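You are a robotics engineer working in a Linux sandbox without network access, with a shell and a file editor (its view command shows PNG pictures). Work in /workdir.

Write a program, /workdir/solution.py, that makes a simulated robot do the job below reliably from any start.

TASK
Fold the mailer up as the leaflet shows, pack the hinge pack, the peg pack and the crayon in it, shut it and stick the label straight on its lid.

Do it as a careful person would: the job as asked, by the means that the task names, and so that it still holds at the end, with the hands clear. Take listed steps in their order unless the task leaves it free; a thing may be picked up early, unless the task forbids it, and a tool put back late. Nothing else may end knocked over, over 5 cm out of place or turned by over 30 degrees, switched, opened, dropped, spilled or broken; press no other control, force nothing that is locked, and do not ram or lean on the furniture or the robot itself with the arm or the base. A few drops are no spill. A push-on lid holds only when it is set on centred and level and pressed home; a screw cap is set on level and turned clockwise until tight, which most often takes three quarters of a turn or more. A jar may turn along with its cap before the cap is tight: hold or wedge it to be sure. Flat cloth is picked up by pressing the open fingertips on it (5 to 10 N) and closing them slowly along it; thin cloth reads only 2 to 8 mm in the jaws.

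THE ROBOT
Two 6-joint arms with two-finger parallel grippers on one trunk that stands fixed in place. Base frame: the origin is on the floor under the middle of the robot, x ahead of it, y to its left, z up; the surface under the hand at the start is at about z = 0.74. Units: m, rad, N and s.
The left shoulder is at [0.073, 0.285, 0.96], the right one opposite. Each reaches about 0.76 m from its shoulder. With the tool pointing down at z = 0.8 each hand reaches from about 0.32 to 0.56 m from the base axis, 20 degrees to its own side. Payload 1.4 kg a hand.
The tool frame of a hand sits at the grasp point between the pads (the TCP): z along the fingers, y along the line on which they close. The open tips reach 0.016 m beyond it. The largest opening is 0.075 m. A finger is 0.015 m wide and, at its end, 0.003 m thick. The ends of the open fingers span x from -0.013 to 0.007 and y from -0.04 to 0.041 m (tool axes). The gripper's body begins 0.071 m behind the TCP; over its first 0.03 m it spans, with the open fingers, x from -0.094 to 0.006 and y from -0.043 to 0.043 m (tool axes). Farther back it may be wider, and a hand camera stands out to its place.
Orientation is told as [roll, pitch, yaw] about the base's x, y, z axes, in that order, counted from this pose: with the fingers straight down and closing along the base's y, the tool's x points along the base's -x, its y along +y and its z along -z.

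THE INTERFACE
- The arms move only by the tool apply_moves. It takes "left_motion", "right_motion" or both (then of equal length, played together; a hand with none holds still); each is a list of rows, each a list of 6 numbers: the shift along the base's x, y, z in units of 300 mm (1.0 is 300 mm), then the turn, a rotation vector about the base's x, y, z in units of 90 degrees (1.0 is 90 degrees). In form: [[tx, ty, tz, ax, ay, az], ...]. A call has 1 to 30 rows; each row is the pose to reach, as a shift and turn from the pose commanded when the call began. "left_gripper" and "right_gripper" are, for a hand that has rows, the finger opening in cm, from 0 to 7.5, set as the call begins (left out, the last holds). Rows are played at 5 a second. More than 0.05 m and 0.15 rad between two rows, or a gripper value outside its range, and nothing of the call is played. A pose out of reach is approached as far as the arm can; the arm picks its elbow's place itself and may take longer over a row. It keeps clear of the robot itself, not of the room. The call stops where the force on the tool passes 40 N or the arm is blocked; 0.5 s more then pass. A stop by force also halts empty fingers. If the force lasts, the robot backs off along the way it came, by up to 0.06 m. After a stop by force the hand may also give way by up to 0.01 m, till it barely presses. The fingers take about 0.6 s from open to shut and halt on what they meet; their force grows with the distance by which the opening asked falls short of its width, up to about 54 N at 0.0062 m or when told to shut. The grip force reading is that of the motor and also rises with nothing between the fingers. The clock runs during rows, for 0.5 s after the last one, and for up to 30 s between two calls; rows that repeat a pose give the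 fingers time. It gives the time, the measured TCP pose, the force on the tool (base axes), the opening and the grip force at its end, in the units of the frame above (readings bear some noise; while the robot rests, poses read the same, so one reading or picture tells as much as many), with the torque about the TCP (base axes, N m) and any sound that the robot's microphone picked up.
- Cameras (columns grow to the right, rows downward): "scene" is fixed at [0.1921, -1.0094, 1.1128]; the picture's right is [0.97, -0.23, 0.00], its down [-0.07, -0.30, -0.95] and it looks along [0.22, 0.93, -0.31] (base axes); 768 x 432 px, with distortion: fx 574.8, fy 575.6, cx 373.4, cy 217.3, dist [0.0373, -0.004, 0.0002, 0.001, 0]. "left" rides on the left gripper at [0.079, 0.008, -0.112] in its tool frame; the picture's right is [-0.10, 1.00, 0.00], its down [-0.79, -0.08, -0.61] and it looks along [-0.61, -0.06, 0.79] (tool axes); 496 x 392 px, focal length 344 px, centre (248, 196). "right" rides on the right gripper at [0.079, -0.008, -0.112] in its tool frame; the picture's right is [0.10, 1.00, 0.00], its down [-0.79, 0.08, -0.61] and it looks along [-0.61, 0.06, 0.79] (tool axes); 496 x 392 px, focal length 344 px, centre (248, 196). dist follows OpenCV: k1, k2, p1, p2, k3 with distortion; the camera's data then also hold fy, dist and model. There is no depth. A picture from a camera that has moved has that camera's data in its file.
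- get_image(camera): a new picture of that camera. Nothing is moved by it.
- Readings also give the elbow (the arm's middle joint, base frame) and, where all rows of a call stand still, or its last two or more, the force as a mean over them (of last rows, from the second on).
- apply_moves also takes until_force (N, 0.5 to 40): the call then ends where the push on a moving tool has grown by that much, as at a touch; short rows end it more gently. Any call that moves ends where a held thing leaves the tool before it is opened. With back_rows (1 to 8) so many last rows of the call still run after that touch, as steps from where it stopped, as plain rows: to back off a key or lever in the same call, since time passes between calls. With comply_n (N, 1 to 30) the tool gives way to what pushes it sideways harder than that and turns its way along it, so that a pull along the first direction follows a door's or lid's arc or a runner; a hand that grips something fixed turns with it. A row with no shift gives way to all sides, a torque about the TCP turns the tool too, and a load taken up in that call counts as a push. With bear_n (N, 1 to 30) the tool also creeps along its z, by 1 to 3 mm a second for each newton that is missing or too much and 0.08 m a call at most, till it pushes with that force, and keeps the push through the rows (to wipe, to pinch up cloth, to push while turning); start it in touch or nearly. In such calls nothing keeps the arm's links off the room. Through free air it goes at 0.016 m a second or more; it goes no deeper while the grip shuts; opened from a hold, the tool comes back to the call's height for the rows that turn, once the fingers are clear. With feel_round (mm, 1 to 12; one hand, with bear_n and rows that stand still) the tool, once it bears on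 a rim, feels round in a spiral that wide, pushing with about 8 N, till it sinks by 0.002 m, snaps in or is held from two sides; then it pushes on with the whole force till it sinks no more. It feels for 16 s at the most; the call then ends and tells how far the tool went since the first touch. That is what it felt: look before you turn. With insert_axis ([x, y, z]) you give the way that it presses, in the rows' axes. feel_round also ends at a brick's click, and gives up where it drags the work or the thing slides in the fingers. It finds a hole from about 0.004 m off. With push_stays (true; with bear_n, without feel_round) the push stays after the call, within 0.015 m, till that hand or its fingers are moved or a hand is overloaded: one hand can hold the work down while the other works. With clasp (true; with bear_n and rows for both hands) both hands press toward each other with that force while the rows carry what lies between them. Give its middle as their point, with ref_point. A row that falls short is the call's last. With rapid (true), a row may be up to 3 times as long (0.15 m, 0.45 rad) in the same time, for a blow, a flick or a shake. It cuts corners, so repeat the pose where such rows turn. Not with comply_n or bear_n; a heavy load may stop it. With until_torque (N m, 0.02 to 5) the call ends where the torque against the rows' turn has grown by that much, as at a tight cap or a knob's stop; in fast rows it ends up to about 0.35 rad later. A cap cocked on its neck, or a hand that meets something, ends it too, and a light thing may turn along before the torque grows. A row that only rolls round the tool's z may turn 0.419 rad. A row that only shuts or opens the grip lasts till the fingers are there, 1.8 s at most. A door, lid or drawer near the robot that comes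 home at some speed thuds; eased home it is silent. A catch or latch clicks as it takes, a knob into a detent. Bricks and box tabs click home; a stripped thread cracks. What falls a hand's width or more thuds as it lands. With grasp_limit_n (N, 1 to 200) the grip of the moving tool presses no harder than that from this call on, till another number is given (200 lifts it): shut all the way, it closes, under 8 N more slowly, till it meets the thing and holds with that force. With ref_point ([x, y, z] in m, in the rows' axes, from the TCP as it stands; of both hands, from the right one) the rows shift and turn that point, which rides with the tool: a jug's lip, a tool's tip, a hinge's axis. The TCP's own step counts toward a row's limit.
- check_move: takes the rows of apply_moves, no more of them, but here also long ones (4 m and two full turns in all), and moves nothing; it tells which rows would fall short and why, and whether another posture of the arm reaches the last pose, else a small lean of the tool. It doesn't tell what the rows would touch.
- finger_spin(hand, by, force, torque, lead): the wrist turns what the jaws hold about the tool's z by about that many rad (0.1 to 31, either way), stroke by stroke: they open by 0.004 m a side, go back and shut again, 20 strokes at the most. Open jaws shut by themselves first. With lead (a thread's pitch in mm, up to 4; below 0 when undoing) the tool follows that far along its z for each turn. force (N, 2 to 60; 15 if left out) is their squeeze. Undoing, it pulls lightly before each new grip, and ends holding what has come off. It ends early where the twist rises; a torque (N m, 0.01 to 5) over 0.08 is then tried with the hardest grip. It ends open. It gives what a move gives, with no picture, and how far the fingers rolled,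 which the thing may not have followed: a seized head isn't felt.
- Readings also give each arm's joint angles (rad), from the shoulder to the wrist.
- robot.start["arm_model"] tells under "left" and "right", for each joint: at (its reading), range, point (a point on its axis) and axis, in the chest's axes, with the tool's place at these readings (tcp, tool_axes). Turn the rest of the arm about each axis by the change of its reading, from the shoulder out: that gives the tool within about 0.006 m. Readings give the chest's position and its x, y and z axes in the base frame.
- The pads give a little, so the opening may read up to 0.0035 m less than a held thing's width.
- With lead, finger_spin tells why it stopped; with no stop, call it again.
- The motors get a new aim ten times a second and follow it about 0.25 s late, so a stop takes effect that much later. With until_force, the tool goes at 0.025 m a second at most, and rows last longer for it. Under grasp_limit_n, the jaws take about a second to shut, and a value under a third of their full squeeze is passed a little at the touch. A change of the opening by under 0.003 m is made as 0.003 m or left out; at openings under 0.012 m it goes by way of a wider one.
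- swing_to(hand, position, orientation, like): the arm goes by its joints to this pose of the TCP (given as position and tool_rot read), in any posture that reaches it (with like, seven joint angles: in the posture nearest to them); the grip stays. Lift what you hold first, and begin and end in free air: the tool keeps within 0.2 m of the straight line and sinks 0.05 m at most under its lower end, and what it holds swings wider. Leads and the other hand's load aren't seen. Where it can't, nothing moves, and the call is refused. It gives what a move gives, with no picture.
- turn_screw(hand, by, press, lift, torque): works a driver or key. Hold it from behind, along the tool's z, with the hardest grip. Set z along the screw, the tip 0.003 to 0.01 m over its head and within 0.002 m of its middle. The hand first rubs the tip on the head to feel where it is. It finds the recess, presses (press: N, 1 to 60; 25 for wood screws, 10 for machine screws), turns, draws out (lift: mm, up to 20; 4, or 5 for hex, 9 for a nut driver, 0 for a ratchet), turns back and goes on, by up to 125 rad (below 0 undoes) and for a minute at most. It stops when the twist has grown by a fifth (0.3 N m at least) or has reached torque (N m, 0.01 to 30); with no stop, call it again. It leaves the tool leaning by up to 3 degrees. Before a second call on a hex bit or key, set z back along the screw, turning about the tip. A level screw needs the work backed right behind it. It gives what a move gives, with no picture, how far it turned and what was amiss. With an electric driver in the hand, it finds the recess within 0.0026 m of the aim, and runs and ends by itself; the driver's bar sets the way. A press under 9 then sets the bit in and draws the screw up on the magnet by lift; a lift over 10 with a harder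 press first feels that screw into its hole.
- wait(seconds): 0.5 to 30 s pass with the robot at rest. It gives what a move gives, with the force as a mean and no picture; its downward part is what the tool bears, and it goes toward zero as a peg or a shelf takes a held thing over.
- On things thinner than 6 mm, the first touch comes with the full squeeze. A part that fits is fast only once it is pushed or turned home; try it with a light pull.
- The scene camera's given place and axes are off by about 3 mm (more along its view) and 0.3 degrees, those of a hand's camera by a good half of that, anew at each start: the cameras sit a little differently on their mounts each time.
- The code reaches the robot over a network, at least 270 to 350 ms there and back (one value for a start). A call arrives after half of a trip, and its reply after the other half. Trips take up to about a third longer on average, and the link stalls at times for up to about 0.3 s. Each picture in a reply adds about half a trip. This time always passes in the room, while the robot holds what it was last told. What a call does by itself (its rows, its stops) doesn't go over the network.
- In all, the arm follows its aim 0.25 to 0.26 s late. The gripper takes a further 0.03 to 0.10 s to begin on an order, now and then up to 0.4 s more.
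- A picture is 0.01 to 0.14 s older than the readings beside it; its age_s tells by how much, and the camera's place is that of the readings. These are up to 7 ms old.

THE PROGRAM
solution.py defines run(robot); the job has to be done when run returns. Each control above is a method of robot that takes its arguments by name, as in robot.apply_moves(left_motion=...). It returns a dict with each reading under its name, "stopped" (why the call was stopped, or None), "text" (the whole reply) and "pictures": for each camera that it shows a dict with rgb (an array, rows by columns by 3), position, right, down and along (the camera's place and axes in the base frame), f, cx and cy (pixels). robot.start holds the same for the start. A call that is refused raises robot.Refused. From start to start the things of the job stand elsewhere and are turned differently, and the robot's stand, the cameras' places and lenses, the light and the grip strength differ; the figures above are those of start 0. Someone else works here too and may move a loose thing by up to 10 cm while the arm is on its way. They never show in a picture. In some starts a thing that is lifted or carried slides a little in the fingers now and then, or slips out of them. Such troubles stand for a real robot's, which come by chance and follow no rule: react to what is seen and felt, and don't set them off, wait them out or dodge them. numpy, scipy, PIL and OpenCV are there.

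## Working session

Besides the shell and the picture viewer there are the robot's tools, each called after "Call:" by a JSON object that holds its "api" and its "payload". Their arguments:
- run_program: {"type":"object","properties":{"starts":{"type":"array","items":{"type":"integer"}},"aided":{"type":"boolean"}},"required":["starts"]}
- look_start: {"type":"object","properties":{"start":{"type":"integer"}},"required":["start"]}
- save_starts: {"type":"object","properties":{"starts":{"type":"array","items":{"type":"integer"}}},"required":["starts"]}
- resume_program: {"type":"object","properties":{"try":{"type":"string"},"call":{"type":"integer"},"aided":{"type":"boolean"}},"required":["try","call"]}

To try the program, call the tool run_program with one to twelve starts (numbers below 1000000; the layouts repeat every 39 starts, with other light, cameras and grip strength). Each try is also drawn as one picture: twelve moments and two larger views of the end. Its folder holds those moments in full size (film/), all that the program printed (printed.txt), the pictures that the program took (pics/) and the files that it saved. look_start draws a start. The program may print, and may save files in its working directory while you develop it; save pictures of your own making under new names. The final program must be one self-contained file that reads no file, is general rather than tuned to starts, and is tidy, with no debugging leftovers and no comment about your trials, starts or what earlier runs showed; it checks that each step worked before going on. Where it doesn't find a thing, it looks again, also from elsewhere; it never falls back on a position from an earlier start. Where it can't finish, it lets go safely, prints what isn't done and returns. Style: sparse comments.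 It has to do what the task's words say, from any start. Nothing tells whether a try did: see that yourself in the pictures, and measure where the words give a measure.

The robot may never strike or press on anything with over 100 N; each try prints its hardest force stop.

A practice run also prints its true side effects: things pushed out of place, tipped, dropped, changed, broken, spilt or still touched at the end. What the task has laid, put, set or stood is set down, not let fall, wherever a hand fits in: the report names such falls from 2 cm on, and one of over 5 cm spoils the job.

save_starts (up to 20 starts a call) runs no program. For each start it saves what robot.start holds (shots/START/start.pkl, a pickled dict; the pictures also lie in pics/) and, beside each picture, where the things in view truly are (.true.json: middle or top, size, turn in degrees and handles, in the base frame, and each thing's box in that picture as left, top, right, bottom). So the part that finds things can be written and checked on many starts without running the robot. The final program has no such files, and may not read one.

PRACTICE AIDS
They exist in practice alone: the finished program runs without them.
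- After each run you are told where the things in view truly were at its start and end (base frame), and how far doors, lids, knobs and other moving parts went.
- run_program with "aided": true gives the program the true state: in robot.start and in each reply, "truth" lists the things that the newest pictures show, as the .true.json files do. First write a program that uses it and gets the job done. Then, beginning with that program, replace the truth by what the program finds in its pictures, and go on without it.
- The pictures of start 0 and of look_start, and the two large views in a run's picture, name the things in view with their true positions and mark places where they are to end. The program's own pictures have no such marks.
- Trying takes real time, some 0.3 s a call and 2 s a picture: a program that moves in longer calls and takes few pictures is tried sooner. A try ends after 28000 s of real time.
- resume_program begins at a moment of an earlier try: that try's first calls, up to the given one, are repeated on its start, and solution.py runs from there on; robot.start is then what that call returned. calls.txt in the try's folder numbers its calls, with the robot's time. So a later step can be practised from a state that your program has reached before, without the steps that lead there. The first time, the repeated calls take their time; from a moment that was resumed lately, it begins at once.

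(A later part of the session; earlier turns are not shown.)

Call:
{"api": "run_program", "payload": {"starts": [114,115,116,118,120,121,122,127,130], "aided": true}}

```text
start 114: the program ran to its end; ended at 970 s after 385 calls; force stops 0; side effects: none; picture: runs/069_start114/film.png
truly, at the start (base frame, m): mailer middle [0.348, 0.011, 0.741], turned -83.0 degrees; hinge pack middle [0.46, 0.251, 0.75], turned -120.0 degrees; mailer inside top [0.352, 0.012, 0.743], turned -83.0 degrees; peg pack middle [0.359, 0.314, 0.749], turned 60.0 degrees; crayon middle [0.468, -0.382, 0.749], turned -22.0 degrees; label middle [0.588, -0.335, 0.815], turned -99.0 degrees; mailer right inner wall middle [0.371, -0.179, 0.741], turned to 0.0 degrees (shut 90.0, open 0.0); mailer right wall top middle [0.367, -0.147, 0.741], turned to 0.0 degrees (shut 90.0, open 0.0); mailer right outer wall middle [0.363, -0.115, 0.741], turned to -0.0 degrees (shut 90.0, open 0.0); mailer right front ear middle [0.281, -0.116, 0.741], turned to -0.0 degrees (shut 90.0, open 0.0); mailer right back ear middle [0.443, -0.096, 0.741], turned to 0.0 degrees (shut 90.0, open 0.0); mailer left front ear middle [0.252, 0.119, 0.741], turned to -0.0 degrees (shut 90.0, open 0.0); mailer front wall middle [0.266, 0.001, 0.741], turned to -0.0 degrees (shut 90.0, open 0.0); mailer left outer wall middle [0.332, 0.138, 0.741], turned to -0.0 degrees (shut 90.0, open 0.0); mailer left wall top middle [0.328, 0.17, 0.741], turned to 0.0 degrees (shut 90.0, open 0.0); mailer left inner wall middle [0.324, 0.202, 0.741], turned to 0.0 degrees (shut 90.0, open 0.0)
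truly, at the end (base frame, m): label middle [0.387, -0.009, 0.799], turned -93.0 degrees; mailer right wall top middle [0.379, -0.102, 0.8], turned to 79.8 degrees (shut 90.0, open 0.0); mailer right outer wall middle [0.379, -0.106, 0.771], turned to 89.6 degrees (shut 90.0, open 0.0); mailer left wall top middle [0.391, 0.088, 0.8], turned to 88.4 degrees (shut 90.0, open 0.0); mailer right inner wall middle [0.38, -0.099, 0.772], turned to 99.4 degrees (shut 90.0, open 0.0); mailer left outer wall middle [0.391, 0.091, 0.771], turned to 89.5 degrees (shut 90.0, open 0.0); mailer left inner wall middle [0.391, 0.084, 0.771], turned to 90.9 degrees (shut 90.0, open 0.0); mailer left lid wing middle [0.391, 0.075, 0.777], turned to 103.2 degrees (shut 90.0, open 0.0); mailer lid middle [0.386, -0.007, 0.797], turned to 91.5 degrees (shut 90.0, open 0.0); mailer front wall middle [0.331, -0.004, 0.77], turned to 89.4 degrees (shut 90.0, open 0.0); mailer tuck flap middle [0.334, -0.004, 0.769], turned to 88.1 degrees (shut 90.0, open 0.0); label feeder middle [0.625, -0.341, 0.777], turned -99.0 degrees; mailer back wall middle [0.439, -0.011, 0.771], turned to 91.0 degrees (shut 90.0, open 0.0)
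truly, parts that move: mailer right inner wall turns from 90 (shut) to 0 (open) degrees: 0 at the start, -0.7 to 112.6 on the way, 99.4 at the end; mailer right wall top turns from 90 (shut) to 0 (open) degrees: 0 at the start, -0.7 to 93.8 on the way, 79.8 at the end; mailer right outer wall turns from 90 (shut) to 0 (open) degrees: -0 at the start, -0.8 to 90.4 on the way, 89.6 at the end; mailer right front ear turns from 90 (shut) to 0 (open) degrees: -0 at the start, -15.9 to 151.2 on the way, 89.5 at the end; mailer right back ear turns from 90 (shut) to 0 (open) degrees: 0 at the start, 0 to 163.5 on the way, 89.5 at the end; mailer left front ear turns from 90 (shut) to 0 (open) degrees: -0 at the start, -15.9 to 151.1 on the way, 89.5 at the end; mailer front wall turns from 90 (shut) to 0 (open) degrees: -0 at the start, -0 to 142.2 on the way, 89.4 at the end; mailer left outer wall turns from 90 (shut) to 0 (open) degrees: -0 at the start, -0.5 to 90.4 on the way, 89.5 at the end
The label lies 1 mm from the middle of the lid, turned by 1 degrees.

start 115: the program ran to its end; ended at 1126 s after 441 calls; force stops 0; side effects: none; picture: runs/069_start115/film.png
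truly, at the start (base frame, m): mailer middle [0.334, -0.018, 0.741], turned -73.0 degrees; hinge pack middle [0.433, 0.318, 0.75], turned 84.0 degrees; mailer inside top [0.338, -0.017, 0.743], turned -73.0 degrees; peg pack middle [0.225, 0.276, 0.749], turned 62.0 degrees; crayon middle [0.278, -0.282, 0.749], turned 30.0 degrees; label middle [0.468, -0.29, 0.815], turned -66.0 degrees; mailer right outer wall middle [0.37, -0.141, 0.741], turned to -0.0 degrees (shut 90.0, open 0.0); mailer right front ear middle [0.289, -0.155, 0.741], turned to -0.0 degrees (shut 90.0, open 0.0); mailer right wall top middle [0.379, -0.172, 0.741], turned to 0.0 degrees (shut 90.0, open 0.0); mailer front wall middle [0.255, -0.042, 0.741], turned to 0.0 degrees (shut 90.0, open 0.0); mailer right inner wall middle [0.388, -0.202, 0.741], turned to 0.0 degrees (shut 90.0, open 0.0); mailer right back ear middle [0.446, -0.109, 0.741], turned to 0.0 degrees (shut 90.0, open 0.0); mailer back wall middle [0.414, 0.005, 0.741], turned to -0.0 degrees (shut 90.0, open 0.0); mailer left wall top middle [0.288, 0.135, 0.741], turned to 0.0 degrees (shut 90.0, open 0.0); mailer left inner wall middle [0.279, 0.165, 0.741], turned to 0.0 degrees (shut 90.0, open 0.0); mailer left outer wall middle [0.298, 0.104, 0.741], turned to -0.0 degrees (shut 90.0, open 0.0)
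truly, at the end (base frame, m): label middle [0.403, 0.003, 0.799], turned -93.0 degrees; label feeder middle [0.503, -0.274, 0.777], turned -66.0 degrees; mailer right wall top middle [0.399, -0.094, 0.8], turned to 82.0 degrees (shut 90.0, open 0.0); mailer right outer wall middle [0.398, -0.097, 0.771], turned to 89.6 degrees (shut 90.0, open 0.0); mailer left wall top middle [0.408, 0.096, 0.8], turned to 84.9 degrees (shut 90.0, open 0.0); mailer right inner wall middle [0.399, -0.09, 0.772], turned to 97.2 degrees (shut 90.0, open 0.0); mailer left outer wall middle [0.408, 0.1, 0.771], turned to 89.5 degrees (shut 90.0, open 0.0); mailer left inner wall middle [0.407, 0.093, 0.772], turned to 94.4 degrees (shut 90.0, open 0.0); mailer left lid wing middle [0.408, 0.083, 0.777], turned to 103.3 degrees (shut 90.0, open 0.0); mailer lid middle [0.404, 0.001, 0.797], turned to 91.5 degrees (shut 90.0, open 0.0); mailer front wall middle [0.349, 0.004, 0.77], turned to 89.3 degrees (shut 90.0, open 0.0); mailer tuck flap middle [0.352, 0.004, 0.769], turned to 88.1 degrees (shut 90.0, open 0.0); mailer back wall middle [0.457, -0.001, 0.771], turned to 91.1 degrees (shut 90.0, open 0.0)
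truly, parts that move: mailer right outer wall turns from 90 (shut) to 0 (open) degrees: -0 at the start, -0.8 to 90.4 on the way, 89.6 at the end; mailer right front ear turns from 90 (shut) to 0 (open) degrees: -0 at the start, -17.5 to 151.6 on the way, 89.5 at the end; mailer right wall top turns from 90 (shut) to 0 (open) degrees: 0 at the start, -1.5 to 92.6 on the way, 82 at the end; mailer front wall turns from 90 (shut) to 0 (open) degrees: 0 at the start, 0 to 142.6 on the way, 89.3 at the end; mailer right inner wall turns from 90 (shut) to 0 (open) degrees: 0 at the start, -1.5 to 112.2 on the way, 97.2 at the end; mailer right back ear turns from 90 (shut) to 0 (open) degrees: 0 at the start, 0 to 168.2 on the way, 89.5 at the end; mailer back wall turns from 90 (shut) to 0 (open) degrees: -0 at the start, -0 to 91.3 on the way, 91.1 at the end; mailer left wall top turns from 90 (shut) to 0 (open) degrees: 0 at the start, -0.1 to 98 on the way, 84.9 at the end
The label lies 2 mm from the middle of the lid, turned by 0 degrees.

start 116: the program ran to its end; ended at 992 s after 392 calls; force stops 0; side effects: none; picture: runs/069_start116/film.png
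truly, at the start (base frame, m): mailer middle [0.465, -0.038, 0.741], turned -94.0 degrees; hinge pack middle [0.44, 0.312, 0.75], turned -93.0 degrees; mailer inside top [0.469, -0.038, 0.743], turned -94.0 degrees; peg pack middle [0.329, 0.208, 0.749], turned -172.0 degrees; crayon middle [0.358, -0.351, 0.749], turned 168.0 degrees; label middle [0.56, -0.281, 0.815], turned -114.0 degrees; mailer right front ear middle [0.376, -0.151, 0.741], turned to -0.0 degrees (shut 90.0, open 0.0); mailer front wall middle [0.382, -0.032, 0.741], turned to 0.0 degrees (shut 90.0, open 0.0); mailer right outer wall middle [0.457, -0.165, 0.741], turned to -0.0 degrees (shut 90.0, open 0.0); mailer right wall top middle [0.455, -0.197, 0.741], turned to 0.0 degrees (shut 90.0, open 0.0); mailer left front ear middle [0.391, 0.086, 0.741], turned to -0.0 degrees (shut 90.0, open 0.0); mailer right inner wall middle [0.453, -0.229, 0.741], turned to 0.0 degrees (shut 90.0, open 0.0); mailer left outer wall middle [0.473, 0.09, 0.741], turned to -0.0 degrees (shut 90.0, open 0.0); mailer left wall top middle [0.475, 0.122, 0.741], turned to 0.0 degrees (shut 90.0, open 0.0); mailer right back ear middle [0.539, -0.161, 0.741], turned to 0.0 degrees (shut 90.0, open 0.0); mailer left inner wall middle [0.477, 0.154, 0.741], turned to 0.0 degrees (shut 90.0, open 0.0)
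truly, at the end (base frame, m): label middle [0.406, -0.004, 0.799], turned -87.0 degrees; mailer right wall top middle [0.411, -0.099, 0.8], turned to 80.5 degrees (shut 90.0, open 0.0); mailer left wall top middle [0.401, 0.091, 0.8], turned to 87.0 degrees (shut 90.0, open 0.0); mailer right outer wall middle [0.411, -0.103, 0.771], turned to 89.6 degrees (shut 90.0, open 0.0); mailer right inner wall middle [0.411, -0.096, 0.772], turned to 98.7 degrees (shut 90.0, open 0.0); mailer left outer wall middle [0.401, 0.094, 0.771], turned to 89.5 degrees (shut 90.0, open 0.0); mailer right lid wing middle [0.411, -0.086, 0.776], turned to 102.9 degrees (shut 90.0, open 0.0); mailer left inner wall middle [0.401, 0.087, 0.771], turned to 92.3 degrees (shut 90.0, open 0.0); mailer left lid wing middle [0.403, 0.078, 0.777], turned to 103.3 degrees (shut 90.0, open 0.0); label feeder middle [0.595, -0.296, 0.777], turned -114.0 degrees; mailer front wall middle [0.352, -0.007, 0.77], turned to 89.3 degrees (shut 90.0, open 0.0); mailer tuck flap middle [0.355, -0.007, 0.769], turned to 88.1 degrees (shut 90.0, open 0.0); mailer lid middle [0.407, -0.004, 0.797], turned to 91.5 degrees (shut 90.0, open 0.0); mailer back wall middle [0.46, -0.002, 0.771], turned to 91.1 degrees (shut 90.0, open 0.0)
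truly, parts that move: mailer right front ear turns from 90 (shut) to 0 (open) degrees: -0 at the start, -18.9 to 150.8 on the way, 89.5 at the end; mailer front wall turns from 90 (shut) to 0 (open) degrees: 0 at the start, 0 to 143.1 on the way, 89.3 at the end; mailer right outer wall turns from 90 (shut) to 0 (open) degrees: -0 at the start, -0.9 to 90.4 on the way, 89.6 at the end; mailer right wall top turns from 90 (shut) to 0 (open) degrees: 0 at the start, -1 to 94.7 on the way, 80.5 at the end; mailer left front ear turns from 90 (shut) to 0 (open) degrees: -0 at the start, -18.9 to 151.2 on the way, 89.5 at the end; mailer right inner wall turns from 90 (shut) to 0 (open) degrees: 0 at the start, -0.9 to 110.4 on the way, 98.7 at the end; mailer left outer wall turns from 90 (shut) to 0 (open) degrees: -0 at the start, -0.5 to 90.4 on the way, 89.5 at the end; mailer left wall top turns from 90 (shut) to 0 (open) degrees: 0 at the start, -1 to 97.7 on the way, 87 at the end
The label lies 1 mm from the middle of the lid, turned by 0 degrees.

start 118: the program ran to its end; ended at 1128 s after 442 calls; force stops 0; side effects: none; picture: runs/069_start118/film.png
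truly, at the start (base frame, m): mailer middle [0.302, -0.048, 0.741], turned -85.0 degrees; hinge pack middle [0.36, 0.246, 0.75], turned 29.0 degrees; mailer inside top [0.306, -0.047, 0.743], turned -85.0 degrees; peg pack middle [0.462, 0.235, 0.749], turned -110.0 degrees; crayon middle [0.302, -0.363, 0.749], turned 85.0 degrees; label middle [0.405, -0.357, 0.815], turned -74.0 degrees; mailer right inner wall middle [0.319, -0.239, 0.741], turned to 0.0 degrees (shut 90.0, open 0.0); mailer right wall top middle [0.316, -0.207, 0.741], turned to 0.0 degrees (shut 90.0, open 0.0); mailer right outer wall middle [0.314, -0.175, 0.741], turned to -0.0 degrees (shut 90.0, open 0.0); mailer right front ear middle [0.231, -0.173, 0.741], turned to -0.0 degrees (shut 90.0, open 0.0); mailer right back ear middle [0.394, -0.158, 0.741], turned to 0.0 degrees (shut 90.0, open 0.0); mailer left outer wall middle [0.29, 0.079, 0.741], turned to -0.0 degrees (shut 90.0, open 0.0); label feeder middle [0.442, -0.346, 0.777], turned -74.0 degrees; mailer left front ear middle [0.21, 0.063, 0.741], turned to -0.0 degrees (shut 90.0, open 0.0); mailer left wall top middle [0.287, 0.111, 0.741], turned to 0.0 degrees (shut 90.0, open 0.0); mailer front wall middle [0.22, -0.055, 0.741], turned to -0.0 degrees (shut 90.0, open 0.0)
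truly, at the end (base frame, m): label middle [0.418, 0.001, 0.799], turned -81.0 degrees; label feeder middle [0.442, -0.346, 0.777], turned -74.0 degrees; mailer left wall top middle [0.401, 0.094, 0.8], turned to 83.6 degrees (shut 90.0, open 0.0); mailer right wall top middle [0.434, -0.093, 0.8], turned to 81.7 degrees (shut 90.0, open 0.0); mailer left outer wall middle [0.4, 0.098, 0.771], turned to 89.6 degrees (shut 90.0, open 0.0); mailer left inner wall middle [0.402, 0.091, 0.772], turned to 95.7 degrees (shut 90.0, open 0.0); mailer right outer wall middle [0.434, -0.097, 0.771], turned to 89.6 degrees (shut 90.0, open 0.0); mailer left lid wing middle [0.404, 0.082, 0.777], turned to 103.2 degrees (shut 90.0, open 0.0); mailer right inner wall middle [0.433, -0.089, 0.772], turned to 97.5 degrees (shut 90.0, open 0.0); mailer front wall middle [0.364, -0.009, 0.77], turned to 89.4 degrees (shut 90.0, open 0.0); mailer tuck flap middle [0.367, -0.008, 0.769], turned to 88.0 degrees (shut 90.0, open 0.0); mailer lid middle [0.418, 0.001, 0.797], turned to 91.5 degrees (shut 90.0, open 0.0); mailer back wall middle [0.47, 0.01, 0.771], turned to 91.0 degrees (shut 90.0, open 0.0)
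truly, parts that move: mailer right inner wall turns from 90 (shut) to 0 (open) degrees: 0 at the start, -1.3 to 109.1 on the way, 97.5 at the end; mailer right wall top turns from 90 (shut) to 0 (open) degrees: 0 at the start, -1.4 to 96.4 on the way, 81.7 at the end; mailer right outer wall turns from 90 (shut) to 0 (open) degrees: -0 at the start, -1.2 to 90.4 on the way, 89.6 at the end; mailer right front ear turns from 90 (shut) to 0 (open) degrees: -0 at the start, -20.8 to 151.7 on the way, 89.5 at the end; mailer right back ear turns from 90 (shut) to 0 (open) degrees: 0 at the start, 0 to 163.1 on the way, 89.5 at the end; mailer left outer wall turns from 90 (shut) to 0 (open) degrees: -0 at the start, -0.4 to 90.4 on the way, 89.6 at the end; mailer left front ear turns from 90 (shut) to 0 (open) degrees: -0 at the start, -20.8 to 151.1 on the way, 89.5 at the end; mailer left wall top turns from 90 (shut) to 0 (open) degrees: 0 at the start, -0.2 to 98 on the way, 83.6 at the end
The label lies 1 mm from the middle of the lid, turned by 1 degrees.

start 120: the program ran to its end; ended at 996 s after 397 calls; force stops 0; side effects: none; picture: runs/069_start120/film.png
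truly, at the start (base frame, m): mailer middle [0.41, -0.007, 0.741], turned -70.0 degrees; hinge pack middle [0.427, 0.22, 0.75], turned -173.0 degrees; mailer inside top [0.414, -0.006, 0.743], turned -70.0 degrees; peg pack middle [0.514, 0.297, 0.749], turned -160.0 degrees; crayon middle [0.425, -0.43, 0.749], turned -123.0 degrees; label middle [0.515, -0.369, 0.815], turned -96.0 degrees; mailer left front ear middle [0.292, 0.076, 0.741], turned to -0.0 degrees (shut 90.0, open 0.0); mailer right front ear middle [0.374, -0.147, 0.741], turned to -0.0 degrees (shut 90.0, open 0.0); mailer left wall top middle [0.355, 0.143, 0.741], turned to 0.0 degrees (shut 90.0, open 0.0); mailer left outer wall middle [0.366, 0.112, 0.741], turned to -0.0 degrees (shut 90.0, open 0.0); mailer left inner wall middle [0.344, 0.173, 0.741], turned to 0.0 degrees (shut 90.0, open 0.0); mailer right outer wall middle [0.454, -0.127, 0.741], turned to -0.0 degrees (shut 90.0, open 0.0); mailer right wall top middle [0.465, -0.157, 0.741], turned to 0.0 degrees (shut 90.0, open 0.0); mailer right inner wall middle [0.476, -0.187, 0.741], turned to 0.0 degrees (shut 90.0, open 0.0); mailer left back ear middle [0.446, 0.132, 0.741], turned to 0.0 degrees (shut 90.0, open 0.0); mailer front wall middle [0.332, -0.036, 0.741], turned to 0.0 degrees (shut 90.0, open 0.0)
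truly, at the end (base frame, m): label middle [0.425, 0.007, 0.799], turned -84.0 degrees; mailer left wall top middle [0.412, 0.1, 0.8], turned to 89.1 degrees (shut 90.0, open 0.0); mailer left outer wall middle [0.412, 0.103, 0.771], turned to 89.5 degrees (shut 90.0, open 0.0); mailer left inner wall middle [0.413, 0.096, 0.771], turned to 90.2 degrees (shut 90.0, open 0.0); label feeder middle [0.553, -0.373, 0.777], turned -96.0 degrees; mailer right wall top middle [0.435, -0.089, 0.8], turned to 80.9 degrees (shut 90.0, open 0.0); mailer left lid wing middle [0.414, 0.087, 0.777], turned to 103.2 degrees (shut 90.0, open 0.0); mailer right outer wall middle [0.435, -0.092, 0.771], turned to 89.6 degrees (shut 90.0, open 0.0); mailer right inner wall middle [0.434, -0.085, 0.772], turned to 98.3 degrees (shut 90.0, open 0.0); mailer front wall middle [0.369, -0.001, 0.77], turned to 89.3 degrees (shut 90.0, open 0.0); mailer lid middle [0.424, 0.006, 0.797], turned to 91.5 degrees (shut 90.0, open 0.0); mailer tuck flap middle [0.372, -0.001, 0.769], turned to 88.1 degrees (shut 90.0, open 0.0); mailer back wall middle [0.476, 0.012, 0.771], turned to 91.0 degrees (shut 90.0, open 0.0)
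truly, parts that move: mailer left front ear turns from 90 (shut) to 0 (open) degrees: -0 at the start, -26.1 to 151.4 on the way, 89.5 at the end; mailer right front ear turns from 90 (shut) to 0 (open) degrees: -0 at the start, -26.1 to 151.5 on the way, 89.5 at the end; mailer left wall top turns from 90 (shut) to 0 (open) degrees: 0 at the start, -1.6 to 98.1 on the way, 89.1 at the end; mailer left outer wall turns from 90 (shut) to 0 (open) degrees: -0 at the start, -0.6 to 90.4 on the way, 89.5 at the end; mailer left inner wall turns from 90 (shut) to 0 (open) degrees: 0 at the start, -1.6 to 108.9 on the way, 90.2 at the end; mailer right outer wall turns from 90 (shut) to 0 (open) degrees: -0 at the start, -0.8 to 90.4 on the way, 89.6 at the end; mailer right wall top turns from 90 (shut) to 0 (open) degrees: 0 at the start, -0.3 to 97.5 on the way, 80.9 at the end; mailer right inner wall turns from 90 (shut) to 0 (open) degrees: 0 at the start, -0.2 to 110.8 on the way, 98.3 at the end
The label lies 2 mm from the middle of the lid, turned by 1 degrees.

start 121: the program ran to its end; ended at 1043 s after 410 calls; force stops 0; side effects: none; picture: runs/069_start121/film.png
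truly, at the start (base frame, m): mailer middle [0.458, -0.137, 0.741], turned -71.0 degrees; hinge pack middle [0.386, 0.217, 0.75], turned 131.0 degrees; mailer inside top [0.462, -0.135, 0.743], turned -71.0 degrees; peg pack middle [0.594, 0.141, 0.749], turned 175.0 degrees; crayon middle [0.475, -0.532, 0.749], turned -155.0 degrees; label middle [0.642, -0.385, 0.815], turned -116.0 degrees; mailer left front ear middle [0.342, -0.051, 0.741], turned to -0.0 degrees (shut 90.0, open 0.0); mailer left inner wall middle [0.396, 0.045, 0.741], turned to 0.0 degrees (shut 90.0, open 0.0); mailer left wall top middle [0.406, 0.015, 0.741], turned to 0.0 degrees (shut 90.0, open 0.0); mailer left outer wall middle [0.417, -0.016, 0.741], turned to -0.0 degrees (shut 90.0, open 0.0); mailer front wall middle [0.38, -0.163, 0.741], turned to 0.0 degrees (shut 90.0, open 0.0); mailer right front ear middle [0.419, -0.275, 0.741], turned to -0.0 degrees (shut 90.0, open 0.0); mailer right outer wall middle [0.499, -0.257, 0.741], turned to -0.0 degrees (shut 90.0, open 0.0); mailer left back ear middle [0.497, 0.002, 0.741], turned to 0.0 degrees (shut 90.0, open 0.0); mailer right wall top middle [0.51, -0.288, 0.741], turned to 0.0 degrees (shut 90.0, open 0.0); mailer right inner wall middle [0.52, -0.318, 0.741], turned to 0.0 degrees (shut 90.0, open 0.0)
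truly, at the end (base frame, m): label middle [0.387, 0.007, 0.799], turned -95.0 degrees; mailer right wall top middle [0.379, -0.09, 0.8], turned to 80.6 degrees (shut 90.0, open 0.0); mailer left wall top middle [0.396, 0.099, 0.8], turned to 90.1 degrees (shut 90.0, open 0.0); mailer right outer wall middle [0.378, -0.094, 0.771], turned to 89.6 degrees (shut 90.0, open 0.0); mailer right inner wall middle [0.379, -0.087, 0.772], turned to 99.2 degrees (shut 90.0, open 0.0); mailer left outer wall middle [0.397, 0.102, 0.771], turned to 89.5 degrees (shut 90.0, open 0.0); mailer right lid wing middle [0.381, -0.078, 0.776], turned to 103.1 degrees (shut 90.0, open 0.0); mailer left inner wall middle [0.396, 0.095, 0.771], turned to 89.2 degrees (shut 90.0, open 0.0); mailer left lid wing middle [0.396, 0.086, 0.777], turned to 103.2 degrees (shut 90.0, open 0.0); mailer front wall middle [0.333, 0.009, 0.77], turned to 89.3 degrees (shut 90.0, open 0.0); mailer tuck flap middle [0.336, 0.009, 0.769], turned to 88.1 degrees (shut 90.0, open 0.0); mailer lid middle [0.388, 0.004, 0.797], turned to 91.5 degrees (shut 90.0, open 0.0); mailer back wall middle [0.441, -0.001, 0.771], turned to 91.1 degrees (shut 90.0, open 0.0); label feeder middle [0.676, -0.402, 0.777], turned -117.0 degrees
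truly, parts that move: mailer left front ear turns from 90 (shut) to 0 (open) degrees: -0 at the start, -19.3 to 150.9 on the way, 89.5 at the end; mailer left inner wall turns from 90 (shut) to 0 (open) degrees: 0 at the start, -1.2 to 112.5 on the way, 89.2 at the end; mailer left wall top turns from 90 (shut) to 0 (open) degrees: 0 at the start, -1.2 to 97.9 on the way, 90.1 at the end; mailer left outer wall turns from 90 (shut) to 0 (open) degrees: -0 at the start, -0.4 to 90.4 on the way, 89.5 at the end; mailer front wall turns from 90 (shut) to 0 (open) degrees: 0 at the start, 0 to 143.2 on the way, 89.3 at the end; mailer right front ear turns from 90 (shut) to 0 (open) degrees: -0 at the start, -19.3 to 151.7 on the way, 89.5 at the end; mailer right outer wall turns from 90 (shut) to 0 (open) degrees: -0 at the start, -0.9 to 90.4 on the way, 89.6 at the end; mailer left back ear turns from 90 (shut) to 0 (open) degrees: 0 at the start, 0 to 159.8 on the way, 89.5 at the end
The label lies 3 mm from the middle of the lid, turned by 1 degrees.

start 122: the program ran to its end; ended at 1240 s after 511 calls; force stops 0; side effects: none; picture: runs/069_start122/film.png
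truly, at the start (base frame, m): mailer middle [0.423, 0.102, 0.741], turned 120.0 degrees; hinge pack middle [0.304, 0.351, 0.75], turned 9.0 degrees; mailer inside top [0.419, 0.1, 0.743], turned 120.0 degrees; peg pack middle [0.472, 0.333, 0.749], turned 91.0 degrees; crayon middle [0.268, -0.304, 0.749], turned -29.0 degrees; label middle [0.434, -0.289, 0.815], turned -82.0 degrees; mailer tuck flap middle [0.214, -0.02, 0.741], turned to -0.0 degrees (shut 90.0, open 0.0); mailer left lid wing middle [0.335, -0.075, 0.741], turned to 0.0 degrees (shut 90.0, open 0.0); mailer right back ear middle [0.293, 0.163, 0.741], turned to 0.0 degrees (shut 90.0, open 0.0); mailer lid middle [0.281, 0.019, 0.741], turned to -0.0 degrees (shut 90.0, open 0.0); mailer right wall top middle [0.342, 0.24, 0.741], turned to 0.0 degrees (shut 90.0, open 0.0); mailer right outer wall middle [0.359, 0.212, 0.741], turned to -0.0 degrees (shut 90.0, open 0.0); mailer right inner wall middle [0.326, 0.268, 0.741], turned to 0.0 degrees (shut 90.0, open 0.0); mailer right lid wing middle [0.226, 0.112, 0.741], turned to 0.0 degrees (shut 90.0, open 0.0); mailer left back ear middle [0.412, -0.042, 0.741], turned to 0.0 degrees (shut 90.0, open 0.0); mailer back wall middle [0.351, 0.06, 0.741], turned to -0.0 degrees (shut 90.0, open 0.0)
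truly, at the end (base frame, m): label middle [0.41, -0.014, 0.799], turned -90.0 degrees; label feeder middle [0.472, -0.284, 0.777], turned -82.0 degrees; mailer right wall top middle [0.409, -0.108, 0.8], turned to 80.6 degrees (shut 90.0, open 0.0); mailer left wall top middle [0.409, 0.082, 0.8], turned to 89.7 degrees (shut 90.0, open 0.0); mailer left outer wall middle [0.409, 0.086, 0.771], turned to 89.5 degrees (shut 90.0, open 0.0); mailer right outer wall middle [0.409, -0.112, 0.771], turned to 89.6 degrees (shut 90.0, open 0.0); mailer right inner wall middle [0.409, -0.104, 0.772], turned to 98.6 degrees (shut 90.0, open 0.0); mailer left inner wall middle [0.409, 0.078, 0.771], turned to 89.6 degrees (shut 90.0, open 0.0); mailer right lid wing middle [0.41, -0.095, 0.776], turned to 103.0 degrees (shut 90.0, open 0.0); mailer left lid wing middle [0.41, 0.069, 0.777], turned to 103.3 degrees (shut 90.0, open 0.0); mailer front wall middle [0.355, -0.013, 0.77], turned to 89.3 degrees (shut 90.0, open 0.0); mailer tuck flap middle [0.358, -0.013, 0.769], turned to 88.1 degrees (shut 90.0, open 0.0); mailer lid middle [0.409, -0.013, 0.797], turned to 91.4 degrees (shut 90.0, open 0.0); mailer back wall middle [0.462, -0.013, 0.771], turned to 91.1 degrees (shut 90.0, open 0.0); leaflet middle [0.686, 0.1, 0.873], turned -91.0 degrees
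truly, parts that move: mailer tuck flap turns from 90 (shut) to 0 (open) degrees: -0 at the start, -0 to 115.9 on the way, 88.1 at the end; mailer left lid wing turns from 90 (shut) to 0 (open) degrees: 0 at the start, 0 to 172 on the way, 103.3 at the end; mailer right back ear turns from 90 (shut) to 0 (open) degrees: 0 at the start, 0 to 163.9 on the way, 89.5 at the end; mailer lid turns from 90 (shut) to 0 (open) degrees: -0 at the start, -0.3 to 91.4 on the way, 91.4 at the end; mailer right wall top turns from 90 (shut) to 0 (open) degrees: 0 at the start, -1.7 to 94.2 on the way, 80.6 at the end; mailer right outer wall turns from 90 (shut) to 0 (open) degrees: -0 at the start, -1.9 to 90.4 on the way, 89.6 at the end; mailer right inner wall turns from 90 (shut) to 0 (open) degrees: 0 at the start, -1.6 to 108.9 on the way, 98.6 at the end; mailer right lid wing turns from 90 (shut) to 0 (open) degrees: 0 at the start, 0 to 172 on the way, 103 at the end
The label lies 2 mm from the middle of the lid, turned by 0 degrees.

start 127: the program ran to its end; ended at 1052 s after 422 calls; force stops 0; side effects: none; picture: runs/069_start127/film.png
truly, at the start (base frame, m): mailer middle [0.446, -0.082, 0.741], turned -23.0 degrees; hinge pack middle [0.289, 0.205, 0.75], turned -88.0 degrees; mailer inside top [0.448, -0.078, 0.743], turned -23.0 degrees; peg pack middle [0.416, 0.28, 0.749], turned 14.0 degrees; crayon middle [0.379, -0.279, 0.749], turned -77.0 degrees; label middle [0.53, -0.419, 0.815], turned -113.0 degrees; mailer left inner wall middle [0.269, -0.008, 0.741], turned to 0.0 degrees (shut 90.0, open 0.0); mailer left wall top middle [0.299, -0.02, 0.741], turned to 0.0 degrees (shut 90.0, open 0.0); mailer left back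 ear middle [0.368, 0.039, 0.741], turned to 0.0 degrees (shut 90.0, open 0.0); mailer left outer wall middle [0.329, -0.033, 0.741], turned to -0.0 degrees (shut 90.0, open 0.0); mailer front wall middle [0.415, -0.158, 0.741], turned to 0.0 degrees (shut 90.0, open 0.0); mailer left lid wing middle [0.41, 0.112, 0.741], turned to 0.0 degrees (shut 90.0, open 0.0); mailer left front ear middle [0.305, -0.112, 0.741], turned to -0.0 degrees (shut 90.0, open 0.0); mailer right front ear middle [0.524, -0.203, 0.741], turned to -0.0 degrees (shut 90.0, open 0.0); mailer back wall middle [0.478, -0.005, 0.741], turned to -0.0 degrees (shut 90.0, open 0.0); mailer right outer wall middle [0.564, -0.131, 0.741], turned to -0.0 degrees (shut 90.0, open 0.0)
truly, at the end (base frame, m): label middle [0.413, 0.004, 0.799], turned -83.0 degrees; mailer left wall top middle [0.402, 0.099, 0.8], turned to 85.1 degrees (shut 90.0, open 0.0); mailer left outer wall middle [0.402, 0.102, 0.771], turned to 89.5 degrees (shut 90.0, open 0.0); mailer left inner wall middle [0.403, 0.095, 0.772], turned to 94.1 degrees (shut 90.0, open 0.0); mailer right wall top middle [0.426, -0.09, 0.8], turned to 82.6 degrees (shut 90.0, open 0.0); mailer left lid wing middle [0.405, 0.086, 0.777], turned to 103.3 degrees (shut 90.0, open 0.0); mailer right outer wall middle [0.426, -0.093, 0.771], turned to 89.6 degrees (shut 90.0, open 0.0); mailer right inner wall middle [0.425, -0.086, 0.772], turned to 96.6 degrees (shut 90.0, open 0.0); label feeder middle [0.565, -0.434, 0.777], turned -113.0 degrees; mailer front wall middle [0.36, -0.002, 0.77], turned to 89.4 degrees (shut 90.0, open 0.0); mailer lid middle [0.415, 0.004, 0.797], turned to 91.5 degrees (shut 90.0, open 0.0); mailer tuck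 flap middle [0.363, -0.002, 0.769], turned to 88.0 degrees (shut 90.0, open 0.0); mailer back wall middle [0.467, 0.011, 0.771], turned to 91.0 degrees (shut 90.0, open 0.0)
truly, parts that move: mailer left inner wall turns from 90 (shut) to 0 (open) degrees: 0 at the start, -2.2 to 109.9 on the way, 94.1 at the end; mailer left wall top turns from 90 (shut) to 0 (open) degrees: 0 at the start, -2.2 to 98 on the way, 85.1 at the end; mailer left back ear turns from 90 (shut) to 0 (open) degrees: 0 at the start, 0 to 161.5 on the way, 89.5 at the end; mailer left outer wall turns from 90 (shut) to 0 (open) degrees: -0 at the start, -0.5 to 90.4 on the way, 89.5 at the end; mailer front wall turns from 90 (shut) to 0 (open) degrees: 0 at the start, 0 to 143 on the way, 89.4 at the end; mailer left lid wing turns from 90 (shut) to 0 (open) degrees: 0 at the start, 0 to 172 on the way, 103.3 at the end; mailer left front ear turns from 90 (shut) to 0 (open) degrees: -0 at the start, -18.7 to 150.8 on the way, 89.5 at the end; mailer right front ear turns from 90 (shut) to 0 (open) degrees: -0 at the start, -18.7 to 150.9 on the way, 89.5 at the end
The label lies 1 mm from the middle of the lid, turned by 0 degrees.

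start 130: the program ran to its end; ended at 1174 s after 459 calls; force stops 0; side effects: none; picture: runs/069_start130/film.png
truly, at the start (base frame, m): mailer middle [0.29, -0.029, 0.741], turned -107.0 degrees; hinge pack middle [0.473, 0.267, 0.75], turned 28.0 degrees; mailer inside top [0.294, -0.03, 0.743], turned -107.0 degrees; peg pack middle [0.474, 0.375, 0.749], turned -106.0 degrees; crayon middle [0.338, -0.295, 0.749], turned 123.0 degrees; label middle [0.436, -0.292, 0.815], turned -66.0 degrees; mailer left front ear middle [0.247, 0.108, 0.741], turned to -0.0 degrees (shut 90.0, open 0.0); mailer left outer wall middle [0.327, 0.093, 0.741], turned to -0.0 degrees (shut 90.0, open 0.0); mailer left wall top middle [0.337, 0.124, 0.741], turned to 0.0 degrees (shut 90.0, open 0.0); mailer left inner wall middle [0.346, 0.154, 0.741], turned to 0.0 degrees (shut 90.0, open 0.0); mailer front wall middle [0.211, -0.005, 0.741], turned to 0.0 degrees (shut 90.0, open 0.0); mailer right back ear middle [0.333, -0.167, 0.741], turned to 0.0 degrees (shut 90.0, open 0.0); mailer right outer wall middle [0.252, -0.151, 0.741], turned to -0.0 degrees (shut 90.0, open 0.0); mailer right wall top middle [0.243, -0.182, 0.741], turned to 0.0 degrees (shut 90.0, open 0.0); mailer left back ear middle [0.403, 0.06, 0.741], turned to 0.0 degrees (shut 90.0, open 0.0); mailer right inner wall middle [0.234, -0.212, 0.741], turned to 0.0 degrees (shut 90.0, open 0.0)
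truly, at the end (base frame, m): label middle [0.402, -0.007, 0.799], turned -92.0 degrees; label feeder middle [0.471, -0.277, 0.777], turned -66.0 degrees; mailer right wall top middle [0.396, -0.102, 0.8], turned to 80.4 degrees (shut 90.0, open 0.0); mailer left wall top middle [0.403, 0.089, 0.8], turned to 84.2 degrees (shut 90.0, open 0.0); mailer right outer wall middle [0.396, -0.105, 0.771], turned to 89.6 degrees (shut 90.0, open 0.0); mailer right inner wall middle [0.396, -0.098, 0.772], turned to 98.7 degrees (shut 90.0, open 0.0); mailer left outer wall middle [0.404, 0.092, 0.771], turned to 89.5 degrees (shut 90.0, open 0.0); mailer right lid wing middle [0.397, -0.089, 0.776], turned to 102.8 degrees (shut 90.0, open 0.0); mailer left inner wall middle [0.403, 0.085, 0.772], turned to 95.1 degrees (shut 90.0, open 0.0); mailer left lid wing middle [0.404, 0.076, 0.777], turned to 103.2 degrees (shut 90.0, open 0.0); mailer lid middle [0.4, -0.006, 0.797], turned to 91.5 degrees (shut 90.0, open 0.0); mailer front wall middle [0.345, -0.004, 0.77], turned to 89.3 degrees (shut 90.0, open 0.0); mailer tuck flap middle [0.348, -0.004, 0.769], turned to 88.0 degrees (shut 90.0, open 0.0); mailer back wall middle [0.453, -0.009, 0.771], turned to 91.0 degrees (shut 90.0, open 0.0)
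truly, parts that move: mailer left front ear turns from 90 (shut) to 0 (open) degrees: -0 at the start, -15.1 to 150.9 on the way, 89.5 at the end; mailer left outer wall turns from 90 (shut) to 0 (open) degrees: -0 at the start, -0 to 90.4 on the way, 89.5 at the end; mailer left wall top turns from 90 (shut) to 0 (open) degrees: 0 at the start, -0.1 to 98.1 on the way, 84.2 at the end; mailer left inner wall turns from 90 (shut) to 0 (open) degrees: 0 at the start, 0 to 111 on the way, 95.1 at the end; mailer front wall turns from 90 (shut) to 0 (open) degrees: 0 at the start, 0 to 142 on the way, 89.3 at the end; mailer right back ear turns from 90 (shut) to 0 (open) degrees: 0 at the start, 0 to 161.8 on the way, 89.5 at the end; mailer right outer wall turns from 90 (shut) to 0 (open) degrees: -0 at the start, -1.3 to 90.4 on the way, 89.6 at the end; mailer right wall top turns from 90 (shut) to 0 (open) degrees: 0 at the start, -1.9 to 90.7 on the way, 80.4 at the end
The label lies 3 mm from the middle of the lid, turned by 0 degrees.
```

```bash
cd /workdir; ./sm 069 900 | sed -E 's/\[(survey|A) [0-9]+\];//g'
```

```text
## 069_start114: strokes 2 stops 1 reach 0
beL 86/85 ;beR 88/87 ;[B 123];F 84/85 ;feL -2/-3 ;feL 85/84 ;feR -2/-3 ;feR 84/84 ;[front 177];B 86/87 ;[raised 200]; clicks 2; clicks 2;[box 266]; CHECK hinge(-44,8,13) y-90 t0 peg p(9,8,12) y-90 t0 crayo(56,9,12) y-89 t0 label(342,192,75) y-9 t0;[packed 311];L 72/74 ;L 91/92 ;[shut 353];[done 385]; CHECK hinge(-43,5,13) y89 t0 peg p(11,2,12) y89 t0 crayo(59,0,12) y-90 t0 label(2,1,59) y0 t3;

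## 069_start115: strokes 3 stops 2 reach 0
beL 85/86 ;beR 89/90 ;B 40/41 ;[B 183];F 85/85 ;feL -7/-6 ;feL 83/84 ;feR -6/-6 ;feR 85/85 ;[front 236];B 83/84 ;B 86/88 ;[raised 251]; clicks 2; clicks 2;[box 320]; CHECK hinge(-42,5,13) y-90 t0 peg p(11,9,12) y89 t0 crayo(54,11,12) y-89 t0 label(303,55,75) y23 t0;[packed 365];L 72/72 ;L 91/91 ;[shut 407];[done 441]; CHECK hinge(-43,3,13) y-90 t0 peg p(11,6,12) y89 t0 crayo(55,6,12) y-90 t0 label(-2,-0,59) y0 t3;

## 069_start116: strokes 2 stops 1 reach 0
beL 86/87 ;beR 90/89 ;[B 131];F 85/85 ;feL -7/-7 ;feL 83/84 ;feR -8/-7 ;feR 84/84 ;[front 186];B 88/88 ;B 87/87 ;[raised 213]; clicks 2; clicks 2;[box 278]; CHECK hinge(-44,7,13) y-90 t0 peg p(11,10,12) y89 t0 crayo(56,8,12) y-90 t0 label(286,159,75) y-24 t0;[packed 323];L 92/91 ;[shut 358];[done 392]; CHECK hinge(-45,0,13) y89 t0 peg p(11,3,12) y89 t0 crayo(56,0,12) y-90 t0 label(0,0,59) y0 t3;

## 069_start118: strokes 3 stops 3 reach 0
beL 82/86 ;beR 88/87 ;B 41/42 ;[B 165];F 86/86 ;feL -8/-8 ;feL 85/84 ;feR -10/-8 ;feR 84/85 ;[front 219];B 84/85 ;B 85/86 ;[raised 234]; clicks 2; clicks 2;[box 302]; CHECK hinge(-44,7,13) y-90 t0 peg p(9,9,12) y88 t0 crayo(55,8,12) y-90 t0 label(366,-0,75) y15 t0;[packed 347];L 74/76 ;L 91/92 ;[shut 402]; LOOK err [23.1 -0.6 10.5] moved [13. -1.3 -1.8] score 1.74 !!!;[done 442]; CHECK hinge(-49,5,13) y89 t0 peg p(6,6,12) y89 t0 crayo(53,6,12) y-89 t0 label(-0,23,59) y10 t2;

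## 069_start120: strokes 2 stops 3 reach 0
beL 83/85 ;beR 90/90 ;[B 112];F 86/87 ;feL -12/-12 ;feL 85/84 ;feR -13/-12 ;feR 84/84 ;[front 166];B 87/87 ;[raised 189]; clicks 2; clicks 2;[box 258]; CHECK hinge(-44,9,13) y-90 t0 peg p(8,6,12) y89 t0 crayo(56,5,12) y-90 t0 label(373,116,75) y-7 t0;[packed 320];L 91/92 ;[shut 363];[done 397]; CHECK hinge(-45,4,13) y89 t0 peg p(8,0,12) y89 t0 crayo(57,0,12) y89 t0 label(-1,1,59) y-1 t2;

## 069_start121: strokes 2 stops 3 reach 0
beL 84/85 ;beR 86/88 ;[B 126];F 86/85 ;feL -8/-7 ;feL 85/84 ;feR -8/-7 ;feR 84/84 ;[front 185];B 84/85 ;B 86/88 ;[raised 212]; clicks 2; clicks 2;[box 284]; CHECK hinge(-43,7,13) y-90 t0 peg p(11,6,12) y-90 t0 crayo(53,10,12) y-89 t0 label(387,249,75) y-26 t0;[packed 329];L 73/75 ;L 91/92 ;[shut 376];[done 410]; CHECK hinge(-42,3,13) y-90 t0 peg p(13,1,12) y-90 t0 crayo(57,6,12) y-89 t0 label(-3,-1,59) y0 t3;

## 069_start122: strokes 6 stops 2 reach 10
beL 82/84 ;beR 86/87 ;B 33/33 ;B 34/35 ;[B 249];F 85/85 ;feL -7/-6 ;feL 84/84 ;feR -8/-6 ;feR 84/84 ;[front 302];B 82/83 ;B 87/87 ;[raised 317]; clicks 2; clicks 2;[box 387]; CHECK hinge(-41,10,13) y-90 t0 peg p(11,4,12) y-90 t0 crayo(53,11,12) y-89 t0 label(281,34,75) y9 t0;[packed 443];L 92/91 ;[shut 479];[done 511]; CHECK hinge(-42,6,13) y-90 t0 peg p(12,-1,12) y89 t0 crayo(53,5,12) y-89 t0 label(1,1,59) y0 t3;

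## 069_start127: strokes 3 stops 2 reach 1
beL 86/86 ;beR 88/86 ;[B 142];F 85/85 ;feL -7/-7 ;feL 83/84 ;feR -7/-7 ;feR 84/84 ;[front 194];B 86/87 ;[raised 217]; clicks 2; clicks 2;[box 283]; CHECK hinge(-44,7,13) y-90 t0 peg p(9,6,12) y89 t0 crayo(54,9,12) y-89 t0 label(422,135,75) y-24 t0;[packed 336];L 92/92 ;[shut 379];[done 422]; CHECK hinge(-44,1,13) y-90 t0 peg p(9,-0,12) y89 t0 crayo(55,4,12) y-89 t0 label(-0,-1,59) y0 t3;

## 069_start130: strokes 3 stops 2 reach 1
beL 86/86 ;beR 85/86 ;B 40/40 ;[B 176];F 84/85 ;feL -1/-2 ;feL 85/84 ;feR -1/-2 ;feR 84/84 ;[front 229];B 83/84 ;B 86/86 ;[raised 244]; clicks 2; clicks 2;[box 313]; CHECK hinge(-42,8,13) y-90 t0 peg p(10,5,12) y-90 t0 crayo(52,8,12) y-90 t0 label(291,28,75) y24 t0;[packed 369];L 73/75 ;L 90/92 ;[shut 411];[done 459]; CHECK hinge(-42,5,13) y-90 t0 peg p(11,1,12) y-90 t0 crayo(53,5,12) y-89 t0 label(-0,3,59) y0 t3;
```

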